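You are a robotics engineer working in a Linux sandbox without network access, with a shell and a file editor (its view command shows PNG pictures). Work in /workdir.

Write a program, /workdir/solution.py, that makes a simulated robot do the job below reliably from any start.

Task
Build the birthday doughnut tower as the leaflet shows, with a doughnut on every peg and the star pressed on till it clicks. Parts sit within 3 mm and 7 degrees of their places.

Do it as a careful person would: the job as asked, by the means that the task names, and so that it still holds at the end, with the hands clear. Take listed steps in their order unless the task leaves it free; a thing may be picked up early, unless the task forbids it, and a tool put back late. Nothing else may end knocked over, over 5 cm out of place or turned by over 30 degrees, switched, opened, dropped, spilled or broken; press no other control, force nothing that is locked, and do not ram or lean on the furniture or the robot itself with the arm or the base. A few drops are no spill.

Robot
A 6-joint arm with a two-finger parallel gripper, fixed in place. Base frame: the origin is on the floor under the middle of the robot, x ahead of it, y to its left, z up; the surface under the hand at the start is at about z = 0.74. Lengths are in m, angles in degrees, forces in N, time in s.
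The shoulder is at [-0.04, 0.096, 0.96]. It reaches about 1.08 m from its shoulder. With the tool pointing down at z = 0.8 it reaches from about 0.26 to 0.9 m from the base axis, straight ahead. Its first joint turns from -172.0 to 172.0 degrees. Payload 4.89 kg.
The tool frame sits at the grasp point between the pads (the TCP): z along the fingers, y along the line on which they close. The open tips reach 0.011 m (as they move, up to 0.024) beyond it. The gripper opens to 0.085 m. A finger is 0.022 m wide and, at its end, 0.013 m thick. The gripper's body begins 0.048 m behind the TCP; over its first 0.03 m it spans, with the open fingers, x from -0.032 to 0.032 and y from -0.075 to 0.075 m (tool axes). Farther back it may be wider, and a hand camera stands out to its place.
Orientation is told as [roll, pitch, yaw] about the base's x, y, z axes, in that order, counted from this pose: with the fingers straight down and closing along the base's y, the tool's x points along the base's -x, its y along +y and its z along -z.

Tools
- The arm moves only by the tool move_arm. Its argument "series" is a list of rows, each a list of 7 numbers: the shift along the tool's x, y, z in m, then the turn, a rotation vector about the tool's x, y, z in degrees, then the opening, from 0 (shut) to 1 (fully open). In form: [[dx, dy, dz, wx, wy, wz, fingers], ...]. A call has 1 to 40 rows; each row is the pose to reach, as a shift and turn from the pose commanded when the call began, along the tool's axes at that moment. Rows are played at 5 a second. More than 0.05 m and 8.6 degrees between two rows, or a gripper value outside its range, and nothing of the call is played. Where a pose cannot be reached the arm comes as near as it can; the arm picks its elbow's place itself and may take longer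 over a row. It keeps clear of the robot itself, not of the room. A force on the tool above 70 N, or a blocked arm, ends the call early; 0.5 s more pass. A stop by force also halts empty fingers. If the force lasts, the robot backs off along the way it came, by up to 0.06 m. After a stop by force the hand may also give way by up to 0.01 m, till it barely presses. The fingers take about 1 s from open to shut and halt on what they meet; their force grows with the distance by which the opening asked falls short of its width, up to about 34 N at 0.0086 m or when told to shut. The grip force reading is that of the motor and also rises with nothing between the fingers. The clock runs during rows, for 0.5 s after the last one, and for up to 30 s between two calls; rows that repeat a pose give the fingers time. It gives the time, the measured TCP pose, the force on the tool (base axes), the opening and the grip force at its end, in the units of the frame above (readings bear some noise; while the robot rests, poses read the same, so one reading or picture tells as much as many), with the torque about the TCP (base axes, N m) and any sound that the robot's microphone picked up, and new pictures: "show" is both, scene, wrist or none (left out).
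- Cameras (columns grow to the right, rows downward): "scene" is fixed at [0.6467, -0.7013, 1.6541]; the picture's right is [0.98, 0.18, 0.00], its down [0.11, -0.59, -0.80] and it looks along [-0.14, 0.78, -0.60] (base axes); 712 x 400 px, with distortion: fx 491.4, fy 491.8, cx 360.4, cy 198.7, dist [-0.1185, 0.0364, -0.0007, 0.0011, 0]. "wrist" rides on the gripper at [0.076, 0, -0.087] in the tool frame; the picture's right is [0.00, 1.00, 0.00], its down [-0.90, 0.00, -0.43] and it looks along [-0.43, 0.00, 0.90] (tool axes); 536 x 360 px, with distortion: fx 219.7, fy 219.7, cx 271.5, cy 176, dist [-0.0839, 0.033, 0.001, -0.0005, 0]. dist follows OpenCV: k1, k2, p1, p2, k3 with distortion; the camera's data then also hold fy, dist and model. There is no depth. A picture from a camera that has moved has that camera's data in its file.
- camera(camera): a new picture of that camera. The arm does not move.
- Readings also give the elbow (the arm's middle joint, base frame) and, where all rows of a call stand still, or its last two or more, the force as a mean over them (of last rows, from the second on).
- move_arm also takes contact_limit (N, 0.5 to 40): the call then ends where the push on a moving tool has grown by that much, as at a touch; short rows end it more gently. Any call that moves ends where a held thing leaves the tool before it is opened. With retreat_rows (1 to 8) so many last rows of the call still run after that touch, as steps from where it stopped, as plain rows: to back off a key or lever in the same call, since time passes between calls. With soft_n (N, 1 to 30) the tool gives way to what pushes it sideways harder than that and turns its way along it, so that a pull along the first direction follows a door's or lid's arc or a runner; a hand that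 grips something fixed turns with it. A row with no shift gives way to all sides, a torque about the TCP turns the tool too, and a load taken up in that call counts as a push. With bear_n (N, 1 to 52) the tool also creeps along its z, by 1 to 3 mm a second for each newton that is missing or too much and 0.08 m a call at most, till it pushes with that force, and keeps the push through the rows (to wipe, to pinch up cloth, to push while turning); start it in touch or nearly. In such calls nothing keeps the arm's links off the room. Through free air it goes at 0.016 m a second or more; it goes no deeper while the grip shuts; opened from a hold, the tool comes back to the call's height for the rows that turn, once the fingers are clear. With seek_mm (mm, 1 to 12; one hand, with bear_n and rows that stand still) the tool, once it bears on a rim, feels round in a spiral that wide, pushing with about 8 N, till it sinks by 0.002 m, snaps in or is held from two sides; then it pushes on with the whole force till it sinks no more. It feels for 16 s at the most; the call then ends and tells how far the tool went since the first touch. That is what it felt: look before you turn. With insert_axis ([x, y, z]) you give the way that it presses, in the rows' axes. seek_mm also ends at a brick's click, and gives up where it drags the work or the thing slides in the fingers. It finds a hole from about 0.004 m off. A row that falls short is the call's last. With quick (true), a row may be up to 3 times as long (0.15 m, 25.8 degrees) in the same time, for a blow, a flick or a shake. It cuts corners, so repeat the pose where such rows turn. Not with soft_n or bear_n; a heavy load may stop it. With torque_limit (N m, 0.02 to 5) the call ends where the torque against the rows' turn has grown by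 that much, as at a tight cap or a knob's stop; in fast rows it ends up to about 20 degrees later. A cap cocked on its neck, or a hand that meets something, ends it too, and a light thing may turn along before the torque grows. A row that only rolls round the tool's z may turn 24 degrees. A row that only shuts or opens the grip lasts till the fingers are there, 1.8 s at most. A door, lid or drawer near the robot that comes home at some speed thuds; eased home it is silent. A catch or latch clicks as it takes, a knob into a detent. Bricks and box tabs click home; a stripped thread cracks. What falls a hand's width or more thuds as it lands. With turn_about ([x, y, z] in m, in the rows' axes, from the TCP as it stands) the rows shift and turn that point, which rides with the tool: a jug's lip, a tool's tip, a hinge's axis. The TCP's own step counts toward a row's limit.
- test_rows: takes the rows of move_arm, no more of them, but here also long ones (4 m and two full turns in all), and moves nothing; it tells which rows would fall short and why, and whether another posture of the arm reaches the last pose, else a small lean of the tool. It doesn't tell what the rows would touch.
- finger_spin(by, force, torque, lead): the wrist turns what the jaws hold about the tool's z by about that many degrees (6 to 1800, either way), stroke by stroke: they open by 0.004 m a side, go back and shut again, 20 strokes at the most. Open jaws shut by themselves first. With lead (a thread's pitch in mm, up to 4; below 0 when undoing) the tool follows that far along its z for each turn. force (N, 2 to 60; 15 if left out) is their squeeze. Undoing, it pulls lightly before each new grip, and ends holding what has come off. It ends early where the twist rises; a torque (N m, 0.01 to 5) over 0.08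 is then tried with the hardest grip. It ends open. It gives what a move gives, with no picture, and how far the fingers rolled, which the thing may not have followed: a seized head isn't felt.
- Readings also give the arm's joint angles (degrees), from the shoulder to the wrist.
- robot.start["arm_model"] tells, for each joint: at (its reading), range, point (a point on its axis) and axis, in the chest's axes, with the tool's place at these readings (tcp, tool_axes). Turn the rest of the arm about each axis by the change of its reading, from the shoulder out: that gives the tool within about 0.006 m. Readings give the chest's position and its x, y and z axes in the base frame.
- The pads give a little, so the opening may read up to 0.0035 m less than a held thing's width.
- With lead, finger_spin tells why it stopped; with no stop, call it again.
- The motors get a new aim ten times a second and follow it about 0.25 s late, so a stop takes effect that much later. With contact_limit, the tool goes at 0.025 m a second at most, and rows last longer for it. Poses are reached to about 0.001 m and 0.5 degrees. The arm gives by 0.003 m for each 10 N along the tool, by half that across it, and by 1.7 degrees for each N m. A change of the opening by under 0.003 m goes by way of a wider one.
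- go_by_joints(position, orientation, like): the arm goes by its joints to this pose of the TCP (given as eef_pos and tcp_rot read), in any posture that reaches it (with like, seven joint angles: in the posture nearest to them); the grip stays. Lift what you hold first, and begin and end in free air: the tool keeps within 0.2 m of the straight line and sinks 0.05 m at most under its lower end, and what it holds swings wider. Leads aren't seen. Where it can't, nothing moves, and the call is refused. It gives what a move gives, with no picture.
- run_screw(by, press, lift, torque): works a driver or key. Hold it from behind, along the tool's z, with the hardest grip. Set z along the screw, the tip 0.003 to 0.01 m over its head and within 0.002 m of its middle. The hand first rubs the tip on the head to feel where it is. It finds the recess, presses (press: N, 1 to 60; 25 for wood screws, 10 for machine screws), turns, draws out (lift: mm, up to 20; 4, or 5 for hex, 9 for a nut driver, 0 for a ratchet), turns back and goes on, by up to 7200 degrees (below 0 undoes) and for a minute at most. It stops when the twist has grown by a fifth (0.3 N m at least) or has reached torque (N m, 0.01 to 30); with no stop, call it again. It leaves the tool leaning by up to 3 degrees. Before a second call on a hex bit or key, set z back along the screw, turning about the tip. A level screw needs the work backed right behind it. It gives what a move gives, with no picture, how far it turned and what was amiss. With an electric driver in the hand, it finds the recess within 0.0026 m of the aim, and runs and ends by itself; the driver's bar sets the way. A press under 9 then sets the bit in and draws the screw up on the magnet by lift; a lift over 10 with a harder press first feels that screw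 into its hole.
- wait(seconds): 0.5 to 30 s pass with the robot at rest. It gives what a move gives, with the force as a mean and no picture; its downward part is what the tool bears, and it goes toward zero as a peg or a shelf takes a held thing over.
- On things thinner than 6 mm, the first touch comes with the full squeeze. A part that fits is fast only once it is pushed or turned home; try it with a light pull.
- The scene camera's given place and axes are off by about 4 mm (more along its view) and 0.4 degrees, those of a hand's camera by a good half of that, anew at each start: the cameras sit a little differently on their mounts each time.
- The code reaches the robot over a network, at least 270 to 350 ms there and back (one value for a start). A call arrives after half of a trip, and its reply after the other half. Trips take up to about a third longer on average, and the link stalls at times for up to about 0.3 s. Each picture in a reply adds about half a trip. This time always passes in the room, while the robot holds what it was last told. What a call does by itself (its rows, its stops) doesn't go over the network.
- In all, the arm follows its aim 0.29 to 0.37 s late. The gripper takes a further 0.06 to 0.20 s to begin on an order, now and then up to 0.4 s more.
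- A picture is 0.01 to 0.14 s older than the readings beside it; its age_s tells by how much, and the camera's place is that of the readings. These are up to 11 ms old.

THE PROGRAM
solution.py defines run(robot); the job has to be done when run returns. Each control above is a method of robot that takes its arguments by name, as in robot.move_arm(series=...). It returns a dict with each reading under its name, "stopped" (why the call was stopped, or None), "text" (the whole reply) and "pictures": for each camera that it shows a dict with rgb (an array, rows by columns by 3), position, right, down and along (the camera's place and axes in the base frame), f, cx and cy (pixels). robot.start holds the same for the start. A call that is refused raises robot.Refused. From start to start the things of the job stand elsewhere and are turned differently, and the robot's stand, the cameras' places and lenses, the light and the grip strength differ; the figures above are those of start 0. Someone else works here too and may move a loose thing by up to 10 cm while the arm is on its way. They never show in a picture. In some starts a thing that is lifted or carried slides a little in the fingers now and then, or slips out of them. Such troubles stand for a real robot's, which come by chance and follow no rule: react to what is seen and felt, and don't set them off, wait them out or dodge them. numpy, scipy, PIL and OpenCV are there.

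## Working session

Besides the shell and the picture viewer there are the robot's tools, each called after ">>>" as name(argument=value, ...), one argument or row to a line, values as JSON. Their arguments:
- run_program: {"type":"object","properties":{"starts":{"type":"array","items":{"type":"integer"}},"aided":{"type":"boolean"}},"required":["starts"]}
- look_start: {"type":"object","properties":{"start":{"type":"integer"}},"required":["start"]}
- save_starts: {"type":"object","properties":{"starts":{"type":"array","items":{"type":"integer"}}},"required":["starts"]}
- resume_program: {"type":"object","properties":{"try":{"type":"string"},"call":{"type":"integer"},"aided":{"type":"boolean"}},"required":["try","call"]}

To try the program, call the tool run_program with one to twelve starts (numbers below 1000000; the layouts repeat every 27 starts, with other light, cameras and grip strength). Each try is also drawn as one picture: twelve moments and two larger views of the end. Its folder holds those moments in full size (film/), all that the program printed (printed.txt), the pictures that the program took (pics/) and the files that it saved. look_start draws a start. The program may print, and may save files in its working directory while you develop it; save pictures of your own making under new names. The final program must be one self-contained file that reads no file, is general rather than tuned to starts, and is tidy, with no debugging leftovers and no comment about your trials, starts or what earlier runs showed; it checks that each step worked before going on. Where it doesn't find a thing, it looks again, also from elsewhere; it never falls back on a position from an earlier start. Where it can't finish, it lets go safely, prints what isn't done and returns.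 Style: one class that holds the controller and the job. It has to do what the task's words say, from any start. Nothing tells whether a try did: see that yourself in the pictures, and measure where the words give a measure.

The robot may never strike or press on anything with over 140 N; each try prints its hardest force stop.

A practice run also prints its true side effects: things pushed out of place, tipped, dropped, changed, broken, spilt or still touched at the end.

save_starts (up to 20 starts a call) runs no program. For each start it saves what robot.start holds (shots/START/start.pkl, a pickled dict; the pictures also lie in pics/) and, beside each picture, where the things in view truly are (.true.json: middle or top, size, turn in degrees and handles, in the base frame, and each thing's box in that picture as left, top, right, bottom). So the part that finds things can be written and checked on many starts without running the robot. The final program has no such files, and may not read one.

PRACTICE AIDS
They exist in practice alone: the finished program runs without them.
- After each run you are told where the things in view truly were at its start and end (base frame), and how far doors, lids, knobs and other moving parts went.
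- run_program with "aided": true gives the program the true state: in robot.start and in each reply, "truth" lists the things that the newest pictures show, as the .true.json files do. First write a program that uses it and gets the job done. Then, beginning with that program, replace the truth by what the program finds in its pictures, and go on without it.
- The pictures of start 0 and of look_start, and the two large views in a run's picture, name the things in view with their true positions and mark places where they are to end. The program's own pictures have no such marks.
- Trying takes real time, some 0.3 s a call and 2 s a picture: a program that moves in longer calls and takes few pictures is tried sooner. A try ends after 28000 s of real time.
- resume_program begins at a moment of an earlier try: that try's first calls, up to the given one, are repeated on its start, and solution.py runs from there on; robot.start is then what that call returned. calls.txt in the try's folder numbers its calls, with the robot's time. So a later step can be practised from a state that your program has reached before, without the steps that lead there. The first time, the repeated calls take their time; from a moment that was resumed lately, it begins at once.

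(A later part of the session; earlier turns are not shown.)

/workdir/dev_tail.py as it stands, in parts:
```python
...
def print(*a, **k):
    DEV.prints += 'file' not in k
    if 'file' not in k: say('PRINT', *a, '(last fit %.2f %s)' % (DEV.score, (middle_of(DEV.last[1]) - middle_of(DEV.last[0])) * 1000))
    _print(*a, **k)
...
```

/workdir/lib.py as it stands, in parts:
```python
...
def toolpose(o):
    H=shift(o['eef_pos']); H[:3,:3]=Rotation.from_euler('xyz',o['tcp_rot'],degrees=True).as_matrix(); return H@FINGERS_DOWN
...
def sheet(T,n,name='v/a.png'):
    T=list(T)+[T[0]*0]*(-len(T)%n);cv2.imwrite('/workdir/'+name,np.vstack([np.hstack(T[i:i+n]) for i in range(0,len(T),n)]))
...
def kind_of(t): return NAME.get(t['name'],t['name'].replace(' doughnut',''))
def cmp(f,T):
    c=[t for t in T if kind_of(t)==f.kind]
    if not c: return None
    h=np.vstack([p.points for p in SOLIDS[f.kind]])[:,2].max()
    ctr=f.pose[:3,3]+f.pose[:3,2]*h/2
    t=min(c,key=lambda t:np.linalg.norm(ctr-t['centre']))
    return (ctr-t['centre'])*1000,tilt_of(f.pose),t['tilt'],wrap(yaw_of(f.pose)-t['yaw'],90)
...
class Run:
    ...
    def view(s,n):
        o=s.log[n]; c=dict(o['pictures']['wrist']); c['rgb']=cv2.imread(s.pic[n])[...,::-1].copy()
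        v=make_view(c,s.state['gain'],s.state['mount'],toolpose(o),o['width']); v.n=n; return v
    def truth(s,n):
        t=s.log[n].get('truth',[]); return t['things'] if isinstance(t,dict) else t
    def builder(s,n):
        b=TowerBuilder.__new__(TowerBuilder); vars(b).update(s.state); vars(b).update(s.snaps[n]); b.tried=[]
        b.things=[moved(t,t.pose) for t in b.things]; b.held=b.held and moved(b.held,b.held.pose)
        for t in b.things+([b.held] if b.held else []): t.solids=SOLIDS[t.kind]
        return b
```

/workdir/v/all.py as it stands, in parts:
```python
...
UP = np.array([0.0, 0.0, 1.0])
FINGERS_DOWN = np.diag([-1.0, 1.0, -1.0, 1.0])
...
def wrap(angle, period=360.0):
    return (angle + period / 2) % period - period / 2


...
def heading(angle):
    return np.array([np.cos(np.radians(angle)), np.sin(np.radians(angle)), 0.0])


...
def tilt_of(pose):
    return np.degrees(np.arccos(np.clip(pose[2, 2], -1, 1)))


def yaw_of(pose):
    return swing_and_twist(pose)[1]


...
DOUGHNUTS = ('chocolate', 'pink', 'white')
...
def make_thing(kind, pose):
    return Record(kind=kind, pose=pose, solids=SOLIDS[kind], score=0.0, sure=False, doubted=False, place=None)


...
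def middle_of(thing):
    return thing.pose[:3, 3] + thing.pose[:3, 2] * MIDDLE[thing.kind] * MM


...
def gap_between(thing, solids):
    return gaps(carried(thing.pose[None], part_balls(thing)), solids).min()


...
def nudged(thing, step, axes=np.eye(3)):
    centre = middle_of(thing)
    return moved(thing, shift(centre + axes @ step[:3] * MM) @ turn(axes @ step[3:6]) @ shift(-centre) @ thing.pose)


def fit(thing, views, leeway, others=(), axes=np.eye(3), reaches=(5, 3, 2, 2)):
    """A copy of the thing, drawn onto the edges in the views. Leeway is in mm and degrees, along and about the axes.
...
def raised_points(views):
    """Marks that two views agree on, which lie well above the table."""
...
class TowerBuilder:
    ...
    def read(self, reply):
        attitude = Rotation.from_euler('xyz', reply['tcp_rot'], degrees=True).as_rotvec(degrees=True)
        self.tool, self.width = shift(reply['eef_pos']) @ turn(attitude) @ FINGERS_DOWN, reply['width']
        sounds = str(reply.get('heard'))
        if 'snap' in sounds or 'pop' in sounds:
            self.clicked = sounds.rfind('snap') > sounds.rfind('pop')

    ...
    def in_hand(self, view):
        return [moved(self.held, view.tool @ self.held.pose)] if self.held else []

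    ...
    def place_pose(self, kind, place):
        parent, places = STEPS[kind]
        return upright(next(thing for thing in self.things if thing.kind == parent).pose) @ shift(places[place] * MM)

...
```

```bash
cd /workdir && cat > t27.py <<'E'
from lib import *
import collections
names=collections.Counter()
for f in glob.glob('shots/*/pics/*.true.json')+glob.glob('shots/*/*.true.json'):
    T=json.load(open(f)); T=T['things'] if isinstance(T,dict) else T
    for t in T: names[(t['name'])]+=1
print(names)
for s in (15,16,3,14):
    r=Run(f'014_start{s}'); last={}
    b=yaw_of(r.state['things'][0].pose); out=[]
    for n in r.log:
        if not r.log[n]['pictures'] or n<200: continue
        for t in r.truth(n):
            if t['name'] in ('long pillar','middle plate','short pillar','top plate') and np.hypot(*(np.array(t['centre'])-r.state['things'][0].pose[:3,3])[:2])<.01 and t['centre'][2]<.901:
                y=round(wrap(t['yaw']-b,90))
                if last.get(t['name'])!=y: out.append((n,t['name'][:3],y)); last[t['name']]=y
    print(s,out,[int(l.split()[0]) for l in open(r.dir+'/dev.txt') if 'plan short' in l or 'plan top' in l or 'plan white' in l or 'plan star' in l])
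bad=pickle.load(open('v/bad0.pkl','rb'))
for s,n,kind,at,pose in bad:
    if s==2:
        b=Run('013_start2').builder(n); t=make_thing(kind,pose); print(kind,[round(1000*gap_between(t,[x])) for x in b.room])
E
OMP_NUM_THREADS=1 python t27.py; ls runs/014_start14/film runs/014_start14/pics | head -24
```

```text
Counter({'chocolate doughnut': 492, 'pink doughnut': 190, 'round tower base': 62, 'long pillar': 62, 'middle plate': 62, 'short pillar': 62, 'top plate': 62})
15 [(201, 'lon', 0), (241, 'mid', 0), (317, 'mid', -1), (338, 'sho', 0), (360, 'top', 0), (427, 'lon', 5), (427, 'mid', 4), (427, 'sho', 5), (433, 'mid', 3), (433, 'sho', 4), (452, 'lon', 0), (452, 'mid', -3), (452, 'sho', -3), (452, 'top', -4)] [329, 351, 458, 474, 501]
16 [(200, 'lon', 0), (230, 'mid', 0), (258, 'mid', -1), (273, 'lon', -1), (339, 'sho', 0), (401, 'mid', -2), (401, 'sho', -1), (401, 'top', 1)] [330, 358, 407, 415, 436, 463]
3 [(201, 'lon', 0), (239, 'mid', 0), (308, 'mid', 1), (345, 'sho', 0), (401, 'mid', 0), (401, 'sho', -3), (401, 'top', -3)] [336, 364, 407, 424, 446]
14 [(201, 'lon', 0), (268, 'mid', 0), (334, 'mid', -1), (356, 'mid', 0), (377, 'sho', 0), (412, 'sho', -2), (412, 'top', -3)] [368, 390, 418, 433, 454]
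chocolate [50, 9, 50, 50, 50, 50]
star [50, 50, 27, 50, 50, 50]
star [50, 50, 33, 50, 50, 50]
star [50, 50, 27, 50, 50, 50]
star [50, 50, 32, 50, 50, 50]
runs/014_start14/film:
00_0s.png
01_40s.png
02_119s.png
03_159s.png
04_231s.png
05_341s.png
06_473s.png
07_652s.png
08_905s.png
09_1065s.png
10_1245s.png
11_1400s.png

runs/014_start14/pics:
000_scene.json
000_scene.png
000_wrist.json
000_wrist.png
003_wrist.json
003_wrist.png
006_wrist.json
006_wrist.png
009_wrist.json
```

View /workdir/runs/014_start14/film.png

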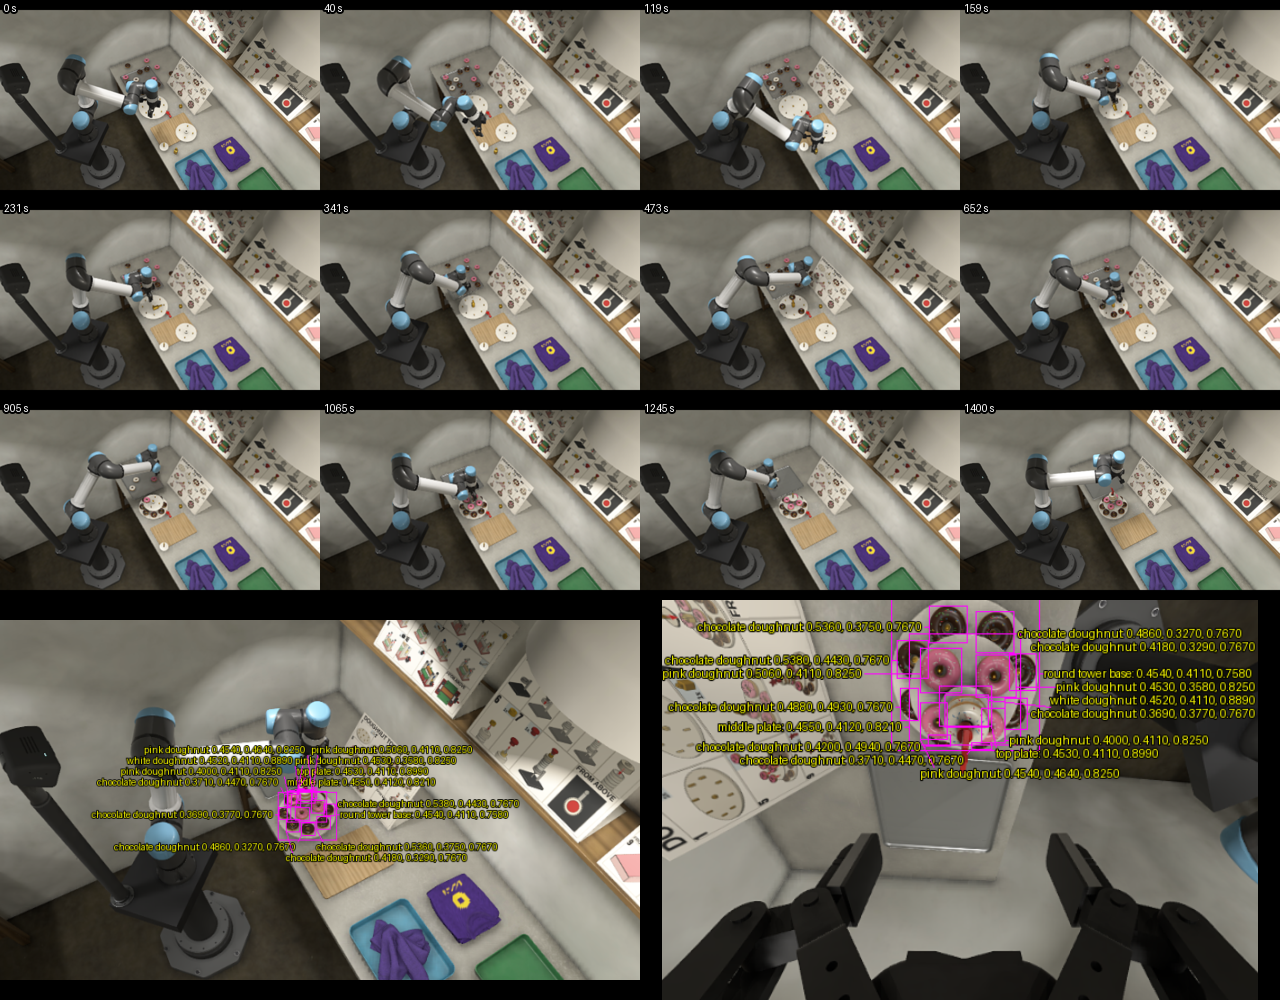

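```bash
cd /workdir && awk '/plan short/{p=1} /plan white/{p=0} p' runs/014_start15/dev.txt | cut -c1-130; for s in 28 3 6 9 10 14 16 17 19 22 23; do echo -n "$s: "; awk '/plan top/{p=1} /plan white/{p=0} p' runs/014_start$s/dev.txt | grep "lower" | sed 's/.*N: //' | awk '{printf "%s ", $1}'; echo; done
```

```text
329   956   92 plan short pillar [750.3 -10.9 756.9] cost 0.4+0.1+0.1 w 24/40/33 tilts 0 0 tcp [ 0.   0.  38.2]
332   966   92   standoff score 0.64 [-0.1 -0.1  0.1] ERR [-0.8  1.   0.5] tilt 0/0 yaw -0.3
336   974   92   grip w 24.3 d [-0.   0.   0.1] [ 0. -0. -0.] score 0.18 ERR [-0.2 -0.3 -0.4] tilt 0/0 yaw 0.1
338   983   93   grip w 24.3 d [ 0.  -0.   2.6] [ 0.  -0.1 -0. ] score 0.39 ERR [ 0.4 -0.2  0.2] tilt 0/0 yaw -0.2
338   983   93   tower True score 0.85 [-0.5  0.1]
340   987   93   lower 3 N: 0.4 [-0.   0.3] [-1.4, 0.6, 1.1]
341   989   93   lower 15 N: 0.3 [0.3 0.4] [-1.4, -0.5, 8.3]
345   996   93   sits True short pillar 0 [ 0.3  0.1 -0. ] tilt 0 yaw 0.5 score 0.83 ERR [-0.2 -0.5  0.2] tilt 0/0 yaw 0.5
351  1017   93   tower True score 0.84 [-0.7  0.6]
351  1017   93   tower True score 0.85 [-0.4  0.1]
351  1017   94   sits True short pillar 0 [ 0.5 -0.8 -0.1] tilt 0 yaw 0.9 score 0.62 ERR [0.3 0.3 0.2] tilt 0/0 yaw 0.9
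351  1017   94 plan top plate [808.3  64.9 783.7] cost 0.0+0.0+0.1 w 10/26/19 tilts 0 0 tcp [ 0.   0.  58.5]
354  1027   94   standoff score 0.96 [-0.1 -0.3 -0.7] ERR [ 0.1  0.6 -0.5] tilt 0/0
358  1036   94   grip w 10.0 d [0. 0. 0.] [0. 0. 0.] score 0.32 ERR [ -1.    0.2 -24.4] tilt 0/0
360  1043   94   grip w 10.0 d [0. 0. 0.] [0. 0. 0.] score 0.33 ERR [ -1.3   0.6 -24.4] tilt 0/0
360  1043   94   tower True score 0.88 [-0.3  0.2]
362  1047   94   lower 3 N: 24.1 [1.3 0.8] [0.0, -0.1, 1.6]
365  1051   94   lower 3 N: 23.9 [ 0.8 -0.2] [-0.1, -0.3, -0.2]
368  1056   94   lower 3 N: 24.0 [1.  0.1] [-0.1, -0.2, 0.4]
371  1060   94   lower 3 N: 24.1 [0.6 0.1] [0.6, 0.2, 0.4]
374  1065   94   lower 3 N: 24.0 [ 0.5 -0.3] [0.4, -0.2, 0.3]
377  1069   94   lower 3 N: 26.1 [ 0.3 -0.4] [0.2, 1.1, -1.6]
380  1073   94   lower 3 N: 29.1 [0.5 0.1] [0.2, -1.2, -1.0]
383  1078   94   lower 3 N: 31.3 [0.1 0.1] [0.4, -0.8, -0.1]
386  1082   95   lower 3 N: 33.2 [ 0.6 -0.2] [-1.1, -0.5, -1.5]
389  1086   95   lower 3 N: 34.2 [ 0.3 -0.2] [0.9, 0.0, -3.8]
392  1091   95   lower 3 N: 34.2 [ 0.6 -0.1] [-0.5, 0.8, 0.5]
395  1096   95   lower 3 N: 34.7 [0.7 0. ] [0.1, -0.3, -0.5]
398  1100   95   lower 3 N: 35.0 [-0.2  0.1] [0.3, -0.3, 0.7]
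401  1105   95   lower 3 N: 35.1 [ 0.3 -0.5] [-0.2, -0.6, -0.4]
404  1109   95   lower 3 N: 35.2 [ 0.6 -0.1] [-0.2, 0.5, 1.1]
407  1114   95   lower 3 N: 35.3 [-0.1 -0.1] [-0.3, -0.1, 0.9]
410  1118   95   lower 3 N: 35.5 [0.3 0. ] [0.3, 0.7, 0.3]
413  1122   95   lower 3 N: 35.2 [0.3 0.5] [-0.3, -0.5, 0.6]
416  1127   95   lower 3 N: 35.4 [0.  0.2] [-0.1, -0.1, 0.2]
419  1132   95   lower 3 N: 35.2 [0.4 0.4] [-1.0, 0.1, 0.1]
422  1136   95   lower 3 N: 34.9 [-0.2  0.5] [-0.1, -0.2, 0.5]
431  1162   95   LOCATE score 0.73 [-0.3 -0.1] [0. 0.] ERR [ 0.1  0.4 -0.2] tilt 0/0 yaw -0.0
433  1169   96   grip w 10.4 d [0. 0. 0.] [0. 0. 0.] score 0.34 ERR [ -1.3   0.9 -23.1] tilt 0/1
433  1169   96   tower True score 0.64 [-0.4  0.1]
435  1173   96   lower 3 N: 6.0 [ 2.2 -0.2] [-0.6, -0.9, 26.7]
438  1178   96   lower 3 N: 6.0 [ 1.6 -0.2] [-0.5, -0.2, 1.5]
441  1182   96   lower 3 N: 5.4 [ 2.3 -0.1] [-0.5, -0.4, 0.5]
444  1188   96   lower 3 N: -3.8 [2.2 0.2] [-0.2, -0.9, 0.4]
447  1193   96   lower 3 N: -3.5 [1.7 0.3] [0.2, 0.3, 0.0]
448  1194   96   lower 15 N: -3.5 [1.9 0.4] [-0.5, 0.2, -0.1]
452  1201   96   sits True top plate 0 [ 1.5 -0.7 -0.6] tilt 0 yaw 15.1 score 0.78 ERR [-0.5  1.  -0.3] tilt 0/0
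458  1222   96   tower True score 0.69 [-0.   0.3]
458  1222   96   tower True score 0.71 [-0.3  0.2]
458  1222   97   sits True top plate 0 [ 0.9 -1.1 -0.4] tilt 0 yaw 15.0 score 0.95 ERR [ 0.2  0.8 -0.1] tilt 0/0
28: 9.4 9.0 -0.7 -0.7 -0.8 
3: 10.4 10.3 10.1 9.8 9.5 9.0 -0.7 -0.8 -0.9 
6: 11.0 10.7 10.4 10.1 9.7 0.4 0.2 -0.1 
9: 8.6 -0.4 -0.6 -0.7 
10: -0.0 9.5 9.8 10.2 10.7 10.7 11.0 11.0 11.1 11.2 11.1 10.9 10.7 10.3 9.8 -0.0 -0.1 -0.2 
14: 9.4 -0.4 -0.4 -0.6 
16: 10.2 10.2 10.1 9.9 9.7 9.5 8.9 8.4 -1.0 -1.0 -1.0 
17: 9.9 9.5 9.4 8.9 8.0 -1.1 -1.1 -1.2 
19: 9.0 -0.3 -0.4 -0.5 
22: -0.2 9.4 9.5 10.2 10.3 10.8 11.0 11.0 11.1 11.0 10.8 10.8 10.3 10.1 9.6 9.1 -0.2 -0.1 -0.2 
23: 9.5 -0.1 -0.3 -0.4 
```

```bash
cd /workdir && cat > t28.py <<'E'
from lib import *
import re
S=(28,3,6,9,10,14,15,16,17,19,22,23)
def profile(held,view,sinks):
    jaws = view.tool[:3, 1]
    level = np.cross(UP, jaws) / np.linalg.norm(np.cross(UP, jaws))
    axes = np.c_[level, jaws, np.cross(level, jaws)]
    leeway = (0.15, 1, 2, 0.2, 0.5, 3 if held.kind == 'middle plate' else 0.2)
    T=[fit(nudged(held, np.array([0, 0, sunk, 0, 0, 0]), axes), [view], leeway, axes=axes, reaches=(4, 3, 2)) for sunk in sinks]
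    return [(t.score,(middle_of(held)-middle_of(t))[2]*1000) for t in T]
for kind in sys.argv[1:]:
  for s in S:
    r=Run(f'014_start{s}')
    for n,sn in r.snaps.items():
        if sn['held'] and sn['held'].kind==kind and any(l.startswith('%3d '%n) and 'grip' in l for l in open(r.dir+'/dev.txt')):
            b=r.builder(n); v=r.view(n); h=b.in_hand(v)[0]; P=profile(h,v,range(0,34,3)); e=cmp(h,r.truth(n))
            print(kind[:5],s,n,'true %s'%(e and '%.0f'%e[0][2]),' '.join('%2.0f'%(p[0]*100) for p in P),'best at %.1f'%max(P)[1],'tilt %.0f'%(180-tilt_of(v.tool)))
E
(OMP_NUM_THREADS=1 python t28.py 'top plate' 'long pillar' > v/o1.txt 2>&1 & OMP_NUM_THREADS=1 python t28.py star > v/o2.txt 2>&1; wait); cat v/o1.txt v/o2.txt
```

```text
top p 28 395 true -0 100 100 100 100 37 27 23 23 22 19 17 19 best at 0.5 tilt 0
top p 28 397 true -1 97 97 97 91 43 31 30 25 19 22 23 23 best at 0.6 tilt 0
top p 3 371 true -0 95 95 95 94 36 22 21 21 19 19 14 13 best at -0.1 tilt 0
top p 3 373 true -0 96 97 96 97 81 32 29 25 22 19 19 19 best at 0.8 tilt 0
top p 6 360 true 3 99 99 99 99 23 18 17 15 10 10 10  9 best at 0.4 tilt 0
top p 6 362 true 2 95 95 94 92 65 29 22 20 18 17 14 15 best at 0.5 tilt 1
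top p 9 369 true 0 100 100 100 100 28 19 18 16 10  9  9  8 best at 0.2 tilt 0
top p 9 371 true -0 95 94 95 84 46 41 23 25 24 24 23 20 best at 0.3 tilt 0
top p 10 356 true 0 100 100 100 100 26 22 21 20 11 14  9 11 best at 0.0 tilt 0
top p 10 358 true -0 96 96 96 97 34 30 27 19 16 16 17 18 best at 0.4 tilt 0
top p 14 397 true -1 99 99 99 99 32 21 23 22 21 21 19 17 best at 0.3 tilt 0
top p 14 399 true -1 98 98 98 96 38 34 29 16 17 15 12 15 best at 0.2 tilt 0
top p 15 358 true 24 27 25 25 29 32 93 95 98 98 98 97 98 best at 25.2 tilt 0
top p 15 360 true 24 22 23 27 28 33 82 89 91 92 94 96 97 best at 27.2 tilt 0
top p 15 433 true 23 24 23 26 29 34 58 71 73 80 81 76 70 best at 27.0 tilt 0
top p 16 365 true -0 99 98 99 99 47 24 24 21 19 16 16 17 best at 1.2 tilt 0
top p 16 367 true -1 95 95 92 90 42 38 32 28 26 22 22 24 best at 0.1 tilt 0
top p 17 378 true 0 99 100 99 100 21 15 14 13 11 11 11 10 best at 0.5 tilt 0
top p 17 380 true -0 91 91 90 76 64 25 23 19 17 15 17 17 best at 0.7 tilt 0
top p 19 386 true 0 100 100 100 100 33 26 23 23 20 21 20 19 best at 0.4 tilt 0
top p 19 388 true -0 96 96 96 96 87 20 21 18 16 15 13 13 best at -0.1 tilt 1
top p 22 383 true 1 99 99 99 100 33 27 21 22 21 21 19 16 best at 0.6 tilt 0
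top p 22 385 true 0 95 94 94 94 42 34 29 27 26 24 20 19 best at -0.1 tilt 0
top p 23 399 true -0 100 99 99 87 30 20 21 20 13 12 12 12 best at -0.1 tilt 0
top p 23 401 true -0 99 99 99 97 76 36 34 26 21 18 21 21 best at 0.0 tilt 0
long  28 38 true 0 70 71 60 44 41 33 30 28 26 24 23 22 best at 0.5 tilt 0
long  28 40 true -1 65 65 59 44 49 41 31 29 28 25 25 25 best at -0.7 tilt 0
long  3 38 true 1 69 60 56 47 43 36 32 25 25 25 24 20 best at 0.6 tilt 0
long  3 40 true -0 66 62 62 50 51 51 34 29 26 24 23 18 best at -0.3 tilt 0
long  6 39 true 2 67 70 55 51 40 36 35 34 29 20 19 20 best at 0.9 tilt 0
long  6 41 true 0 67 66 57 44 47 44 35 27 26 22 20 20 best at 0.7 tilt 0
long  9 38 true 1 81 81 60 52 44 42 34 32 30 28 26 28 best at 0.1 tilt 0
long  9 40 true -0 67 63 63 49 49 37 31 26 23 24 22 19 best at -0.0 tilt 0
long  10 38 true 1 61 62 51 49 35 31 25 18 15 12 12 13 best at 0.6 tilt 0
long  10 40 true 1 65 55 52 48 46 46 32 24 24 22 22 18 best at 0.4 tilt 0
long  14 39 true -0 72 63 60 50 44 42 38 33 25 25 23 22 best at 0.5 tilt 0
long  14 54 true 1 88 86 86 53 45 47 42 29 23 23 22 23 best at 0.1 tilt 57
long  14 68 true -0 62 62 62 36 31 27 23 26 20 18 18 18 best at -0.6 tilt 59
long  14 70 true 1 85 82 70 66 60 56 53 53 42 39 36 30 best at -0.4 tilt 30
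long  15 38 true -1 74 60 61 48 44 45 33 27 28 25 24 22 best at -0.0 tilt 0
long  15 40 true -1 71 67 60 53 52 49 42 29 25 27 24 23 best at -0.3 tilt 0
long  16 38 true 0 65 66 50 45 40 33 29 26 23 22 21 19 best at 0.2 tilt 0
long  16 40 true 1 63 62 60 50 51 49 31 25 23 22 21 21 best at -0.3 tilt 0
long  17 39 true 0 70 58 57 47 44 38 32 28 27 24 24 18 best at -0.1 tilt 0
long  17 41 true 1 64 62 61 49 48 45 29 23 22 20 20 20 best at -0.3 tilt 0
long  19 38 true 0 82 82 57 54 40 36 29 24 16 17 17 18 best at -0.4 tilt 0
long  19 40 true 1 67 67 57 49 48 50 36 30 21 23 22 21 best at 1.0 tilt 0
long  22 38 true 0 72 70 56 43 41 34 26 24 24 25 27 23 best at -0.2 tilt 0
long  22 40 true 1 67 66 58 48 48 49 34 27 25 25 24 22 best at 0.4 tilt 1
long  23 38 true 0 74 74 61 46 41 36 31 26 23 20 20 20 best at 0.9 tilt 0
long  23 40 true 4 50 70 70 58 48 48 48 32 31 29 28 28 best at 3.5 tilt 0
long  23 42 true 1 71 59 59 51 50 48 33 33 30 30 28 26 best at -0.1 tilt 0
star 28 61 true None 76 72 64 57 53 46 40 40 40 39 38 30 best at 0.1 tilt 33
star 28 64 true None 75 73 73 64 35 35 30 28 25 23 25 21 best at 1.4 tilt 51
star 28 465 true None 82 82 80 33 35 27 23 20 17 17 17 12 best at 1.1 tilt 59
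star 28 468 true None 81 21 15  1  5  6  4  3  3 12 14 21 best at -0.2 tilt 38
star 3 453 true None 75 75 71 28 28 24 17 14 13 10 10  7 best at 0.2 tilt 0
star 3 455 true None 54 54 36 29 25 22 16 13 18 17 16 16 best at 0.3 tilt 0
star 6 439 true None 41 31 20 18 19 16 12  9  7  7  5  6 best at -0.8 tilt 0
star 6 441 true None 41 24 17 15 18 18 15 15 13 15 13 15 best at -0.8 tilt 0
star 9 442 true None 88 88 89 34 33 33 25 19 20 13 10  7 best at 1.4 tilt 0
star 9 444 true None 47 42 22 20 20 15 14 15 16 20 18 14 best at -0.6 tilt 0
star 10 469 true None 59 59 36 32 29 20 14 10  8  9 10  8 best at 0.2 tilt 0
star 10 471 true None 46 40 31 28 24 20 18 18 21 23 22 16 best at -0.3 tilt 0
star 14 462 true None 86 87 86  7  2  1  1  2  3  2  3  3 best at 0.1 tilt 9
star 14 464 true None 60 60 58 13  4  4  2  4  4  5  6  5 best at 0.7 tilt 75
star 15 508 true None 68 68 36 28 27 19 15 16 15  9 10  8 best at -0.7 tilt 0
star 15 510 true None 46 44 30 28 26 24 22 17 18 15 23 22 best at 0.0 tilt 0
star 16 470 true None 66 68 68 25 23 21 15 13 10  8  5  6 best at 0.2 tilt 0
star 16 472 true None 47 45 21 20 21 20 16 14 12 11 14 21 best at -0.2 tilt 0
star 17 463 true None 48 47 25 18 15 13 13  7  6  4  4  3 best at -0.9 tilt 0
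star 17 465 true None 46 45 24 22 20 19 16 15 16 24 25 21 best at -0.1 tilt 0
star 19 457 true None 73 72 54 32 28 26 20 17 15  9  8  7 best at 0.0 tilt 0
star 19 459 true None 50 43 26 23 22 23 20 24 26 23 15 18 best at -1.0 tilt 0
star 22 495 true None 50 51 28 25 21 18 15 13  9  7  6  5 best at 1.0 tilt 0
star 22 497 true None 50 48 29 28 24 25 19 17 20 17 18 19 best at 0.1 tilt 0
star 23 479 true None 75 74 73 30 26 24 15 15 14 11  9  5 best at -0.3 tilt 0
star 23 481 true None 46 44 36 36 25 23 20 21 16 17 24 27 best at 0.8 tilt 0
```

```bash
cd /workdir && cat > t29.py <<'E'
from lib import *
import re
rows=[]
for d in sorted(glob.glob('runs/%s_*'%(sys.argv[1] if len(sys.argv)>1 else '01[34]'))):
    r=Run(d[5:]); L=open(d+'/dev.txt').read().split('\n'); st=r.state['things']; base=st[0]
    last={}
    for n in r.log:
        if r.log[n]['pictures'] and n>30:
            for t in r.truth(n):
                if kind_of(t) in ('base','middle plate','top plate'): last.setdefault(kind_of(t),[]).append((n,t))
    tb=last['base'][-1][1]; berr=(base.pose[:2,3]-tb['centre'][:2])*1000
    b=r.builder(max(r.snaps))
    for i,l in enumerate(L):
        m=re.match(r' *(\d+) .*centred after \d+ \[(.*?)\]',l)
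        if not m: continue
        n=int(m[1]); belief=np.array(m[2].split(),float); tool=toolpose(r.log[n])
        m2=re.match(r' *(\d+) .*sits \w+ (\w+) (\d) \[(.*?)\]',L[i+1])
        if not m2: continue
        kind,place=m2[2],int(m2[3]); P=b.place_pose(kind,place)
        seen=[re.match(r'.*sits \w+ %s %d \[(.*?)\]'%(kind,place),x) for x in L[i+2:]]; seen=[np.array(x[1].split(),float) for x in seen if x]
        seen=P[:3,:3]@seen[0]
        k=int(m2[1]); T=[t for nn in range(k,min(k+40,len(r.log))) if r.log[nn]['pictures'] for t in r.truth(nn) if kind_of(t)==kind and np.linalg.norm(t['centre']-P[:3,3]-UP*.0115)<.008]
        true=(T[0]['centre']-P[:3,3])*1000 if T else np.full(3,np.nan)
        R=tool[:2,:2]; ax=heading(yaw_of(tool@FINGERS_DOWN))[:2]; R=np.c_[ax,[-ax[1],ax[0]]]
        rows.append((DOUGHNUTS.index(kind),*belief[:2]@R,*seen[:2]@R,*true[:2]@R,*berr@R,*belief[:2],*seen[:2],*true[:2],*berr))
A=np.array(rows)
for k,kind in enumerate(DOUGHNUTS):
    a=A[A[:,0]==k]; print(kind,len(a),'with truth',np.isfinite(a[:,5]).sum())
    for name,o in (('tool',1),('world',9)):
        be,se,tr,ba=(a[:,o+2*j:o+2*j+2] for j in range(4))
        f=lambda x:'%s±%s'%(np.nanmean(x,0),np.nanstd(x,0))
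        print('  ',name,'belief',f(be),'seen',f(se),'true-goal',f(tr),'true-belief',f(tr-be),'seen-true',f(se-tr),'baseerr',f(ba))
    e=np.hypot(*(a[:,13:15]+a[:,15:17]).T); print('   true radial (vs rounded base)',np.nanpercentile(e,(50,90,99,100)),'seen radial',np.percentile(np.hypot(*a[:,3:5].T),(50,90,99,100)))
E
OMP_NUM_THREADS=1 python t29.py
```

```text
chocolate 195 with truth 195
   tool belief [0.03 0.  ]±[0.34 0.33] seen [-0.64 -0.02]±[0.53 0.68] true-goal [-0.61  0.02]±[0.7  0.42] true-belief [-0.64  0.02]±[0.64 0.32] seen-true [-0.03 -0.04]±[0.63 0.64] baseerr [-0.13 -0.  ]±[0.51 0.49]
   world belief [0. 0.]±[0.34 0.33] seen [-0.43 -0.27]±[0.68 0.66] true-goal [-0.44 -0.25]±[0.61 0.64] true-belief [-0.44 -0.26]±[0.58 0.57] seen-true [ 0.01 -0.02]±[0.61 0.66] baseerr [-0.14 -0.06]±[0.51 0.48]
   true radial (vs rounded base) [1.03 1.67 2.26 2.4 ] seen radial [0.92 1.56 2.03 2.24]
pink 97 with truth 76
   tool belief [ 0.08 -0.  ]±[0.33 0.34] seen [-0.27  0.  ]±[0.74 0.76] true-goal [-0.25  0.11]±[0.71 0.38] true-belief [-0.34  0.07]±[0.66 0.33] seen-true [ 0.01 -0.13]±[0.72 0.75] baseerr [-0.12  0.08]±[0.49 0.49]
   world belief [0.06 0.1 ]±[0.34 0.33] seen [-0.1  -0.17]±[0.77 0.75] true-goal [-0.21 -0.07]±[0.56 0.6 ] true-belief [-0.25 -0.17]±[0.53 0.54] seen-true [ 0.11 -0.06]±[0.68 0.79] baseerr [-0.13 -0.07]±[0.5  0.48]
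   true radial (vs rounded base) [1.   1.5  2.05 2.1 ] seen radial [0.92 1.7  1.92 2.11]
white 49 with truth 4
   tool belief [0.07 0.06]±[0.36 0.41] seen [-0.42  0.24]±[0.6  0.69] true-goal [-0.59  0.12]±[0.6  0.36] true-belief [-0.72  0.21]±[0.69 0.32] seen-true [0.16 0.3 ]±[0.84 0.35] baseerr [-0.15  0.01]±[0.51 0.46]
   world belief [0.03 0.09]±[0.42 0.35] seen [-0.48  0.02]±[0.73 0.56] true-goal [-0.57 -0.14]±[0.6  0.39] true-belief [-0.74 -0.12]±[0.55 0.53] seen-true [-0.01  0.29]±[0.92 0.16] baseerr [-0.13 -0.06]±[0.5  0.48]
   true radial (vs rounded base) [1.21 1.41 1.41 1.41] seen radial [0.92 1.5  2.32 2.51]
```

```bash
cd /workdir && cat > t30.py <<'E'
from lib import *
import re
R={}
for d in sorted(glob.glob('runs/%s_*'%(sys.argv[1] if len(sys.argv)>1 else '01[34]'))):
    r=Run(d[5:]); kind=None
    for l in open(d+'/dev.txt'):
        m=re.match(r' *(\d+) .* plan ([a-z ]+) \[',l)
        if m: kind=m[2]; k=0
        m=re.match(r' *(\d+) .*(standoff|grip).*ERR \[(.*?)\]',l)
        if m:
            e=np.array(m[3].split(),float); T=toolpose(r.log[int(m[1])])
            if m[2]=='standoff': e=e@T[:3,:3]
            if abs(e).max()<4 and tilt_of(T)>175: R.setdefault((kind,k),[]).append(e)
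            k+=1
for k,v in sorted(R.items()):
    if len(v)>3: print(k,len(v),np.mean(v,0),np.std(v,0))
E
OMP_NUM_THREADS=1 python t30.py
```

```text
('chocolate', 0) 159 [-0.48 -0.02 -0.09] [0.63 0.62 0.48]
('chocolate', 1) 155 [-0.49 -0.02 -0.04] [0.65 0.33 0.57]
('chocolate', 2) 155 [-0.52  0.02 -0.06] [0.62 0.32 0.85]
('long pillar', 0) 23 [-0.11 -0.06 -1.02] [0.76 0.72 0.43]
('long pillar', 1) 23 [-0.05  0.04 -0.28] [0.68 0.32 0.59]
('long pillar', 2) 22 [-0.   -0.06 -0.33] [0.61 0.31 0.65]
('middle plate', 0) 21 [ 0.03  0.07 -0.38] [0.67 0.69 0.45]
('middle plate', 1) 21 [-0.02 -0.03 -0.22] [0.66 0.24 0.54]
('middle plate', 2) 22 [ 0.07 -0.05 -0.22] [0.63 0.41 0.48]
('pink', 0) 64 [-0.12  0.11 -1.05] [0.64 0.61 0.49]
('pink', 1) 63 [-0.08 -0.03 -0.52] [0.72 0.28 0.73]
('pink', 2) 62 [-0.22 -0.02 -0.65] [0.68 0.31 0.84]
('short pillar', 0) 14 [-0.3   0.17 -0.98] [0.93 0.54 0.56]
('short pillar', 1) 14 [-0.28 -0.06 -0.04] [1.15 0.27 1.08]
('short pillar', 2) 15 [-0.23 -0.05  0.16] [0.87 0.27 1.16]
('top plate', 0) 22 [-0.31 -0.   -0.7 ] [0.58 0.67 0.66]
('top plate', 1) 21 [-0.28  0.14  0.06] [0.61 0.34 0.76]
('top plate', 2) 24 [-0.36 -0.04  0.43] [0.66 0.28 0.68]
```

```bash
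cd /workdir && cat > t31.py <<'E'
from lib import *
tiles=[]
for s in (28,3,9,14,16,22):
    r=Run(f'014_start{s}'); V=[r.view(n) for n in sorted(r.snaps)[:8]]
    b=r.builder(sorted(r.snaps)[12]); P=raised_points(V)
    for c in b.room[2:-3]:
        ins=P[(P[:,:2]@c.planes[abs(c.planes[:,2])<.1,:2].T+c.planes[abs(c.planes[:,2])<.1,3]).max(1)<0]
        print(s,c.points.mean(0)[:2],len(ins),np.sort(ins[:,2]-.74)[-6:]*1000)
    if s in (9,16):
        tiles+= [V[0].rgb.clip(0,255).astype(np.uint8)[...,::-1], V[7].rgb.clip(0,255).astype(np.uint8)[...,::-1]]
sheet(tiles,2)
E
OMP_NUM_THREADS=1 python t31.py
```

```text
28 [1.09 0.14] 1 [31.66]
28 [ 0.96 -0.06] 8 [26.39 33.98 39.35 42.05 57.26 67.62]
3 [1.03 0.11] 7 [30.93 31.67 32.31 32.39 40.57 41.29]
3 [ 0.87 -0.1 ] 4 [20.02 20.6  20.6  27.18]
9 [ 1.   -0.06] 8 [40.53 48.71 57.22 57.25 67.17 68.  ]
14 [1.07 0.18] 5 [29.77 30.7  33.3  35.08 35.94]
14 [ 0.94 -0.1 ] 19 [58.32 66.8  74.34 76.9  79.76 80.06]
16 [1.09 0.07] 5 [31.89 34.05 35.11 35.26 37.01]
16 [ 0.94 -0.1 ] 2 [35.69 35.69]
22 [ 1.01 -0.08] 21 [60.8  61.8  65.78 66.94 67.96 79.85]
```

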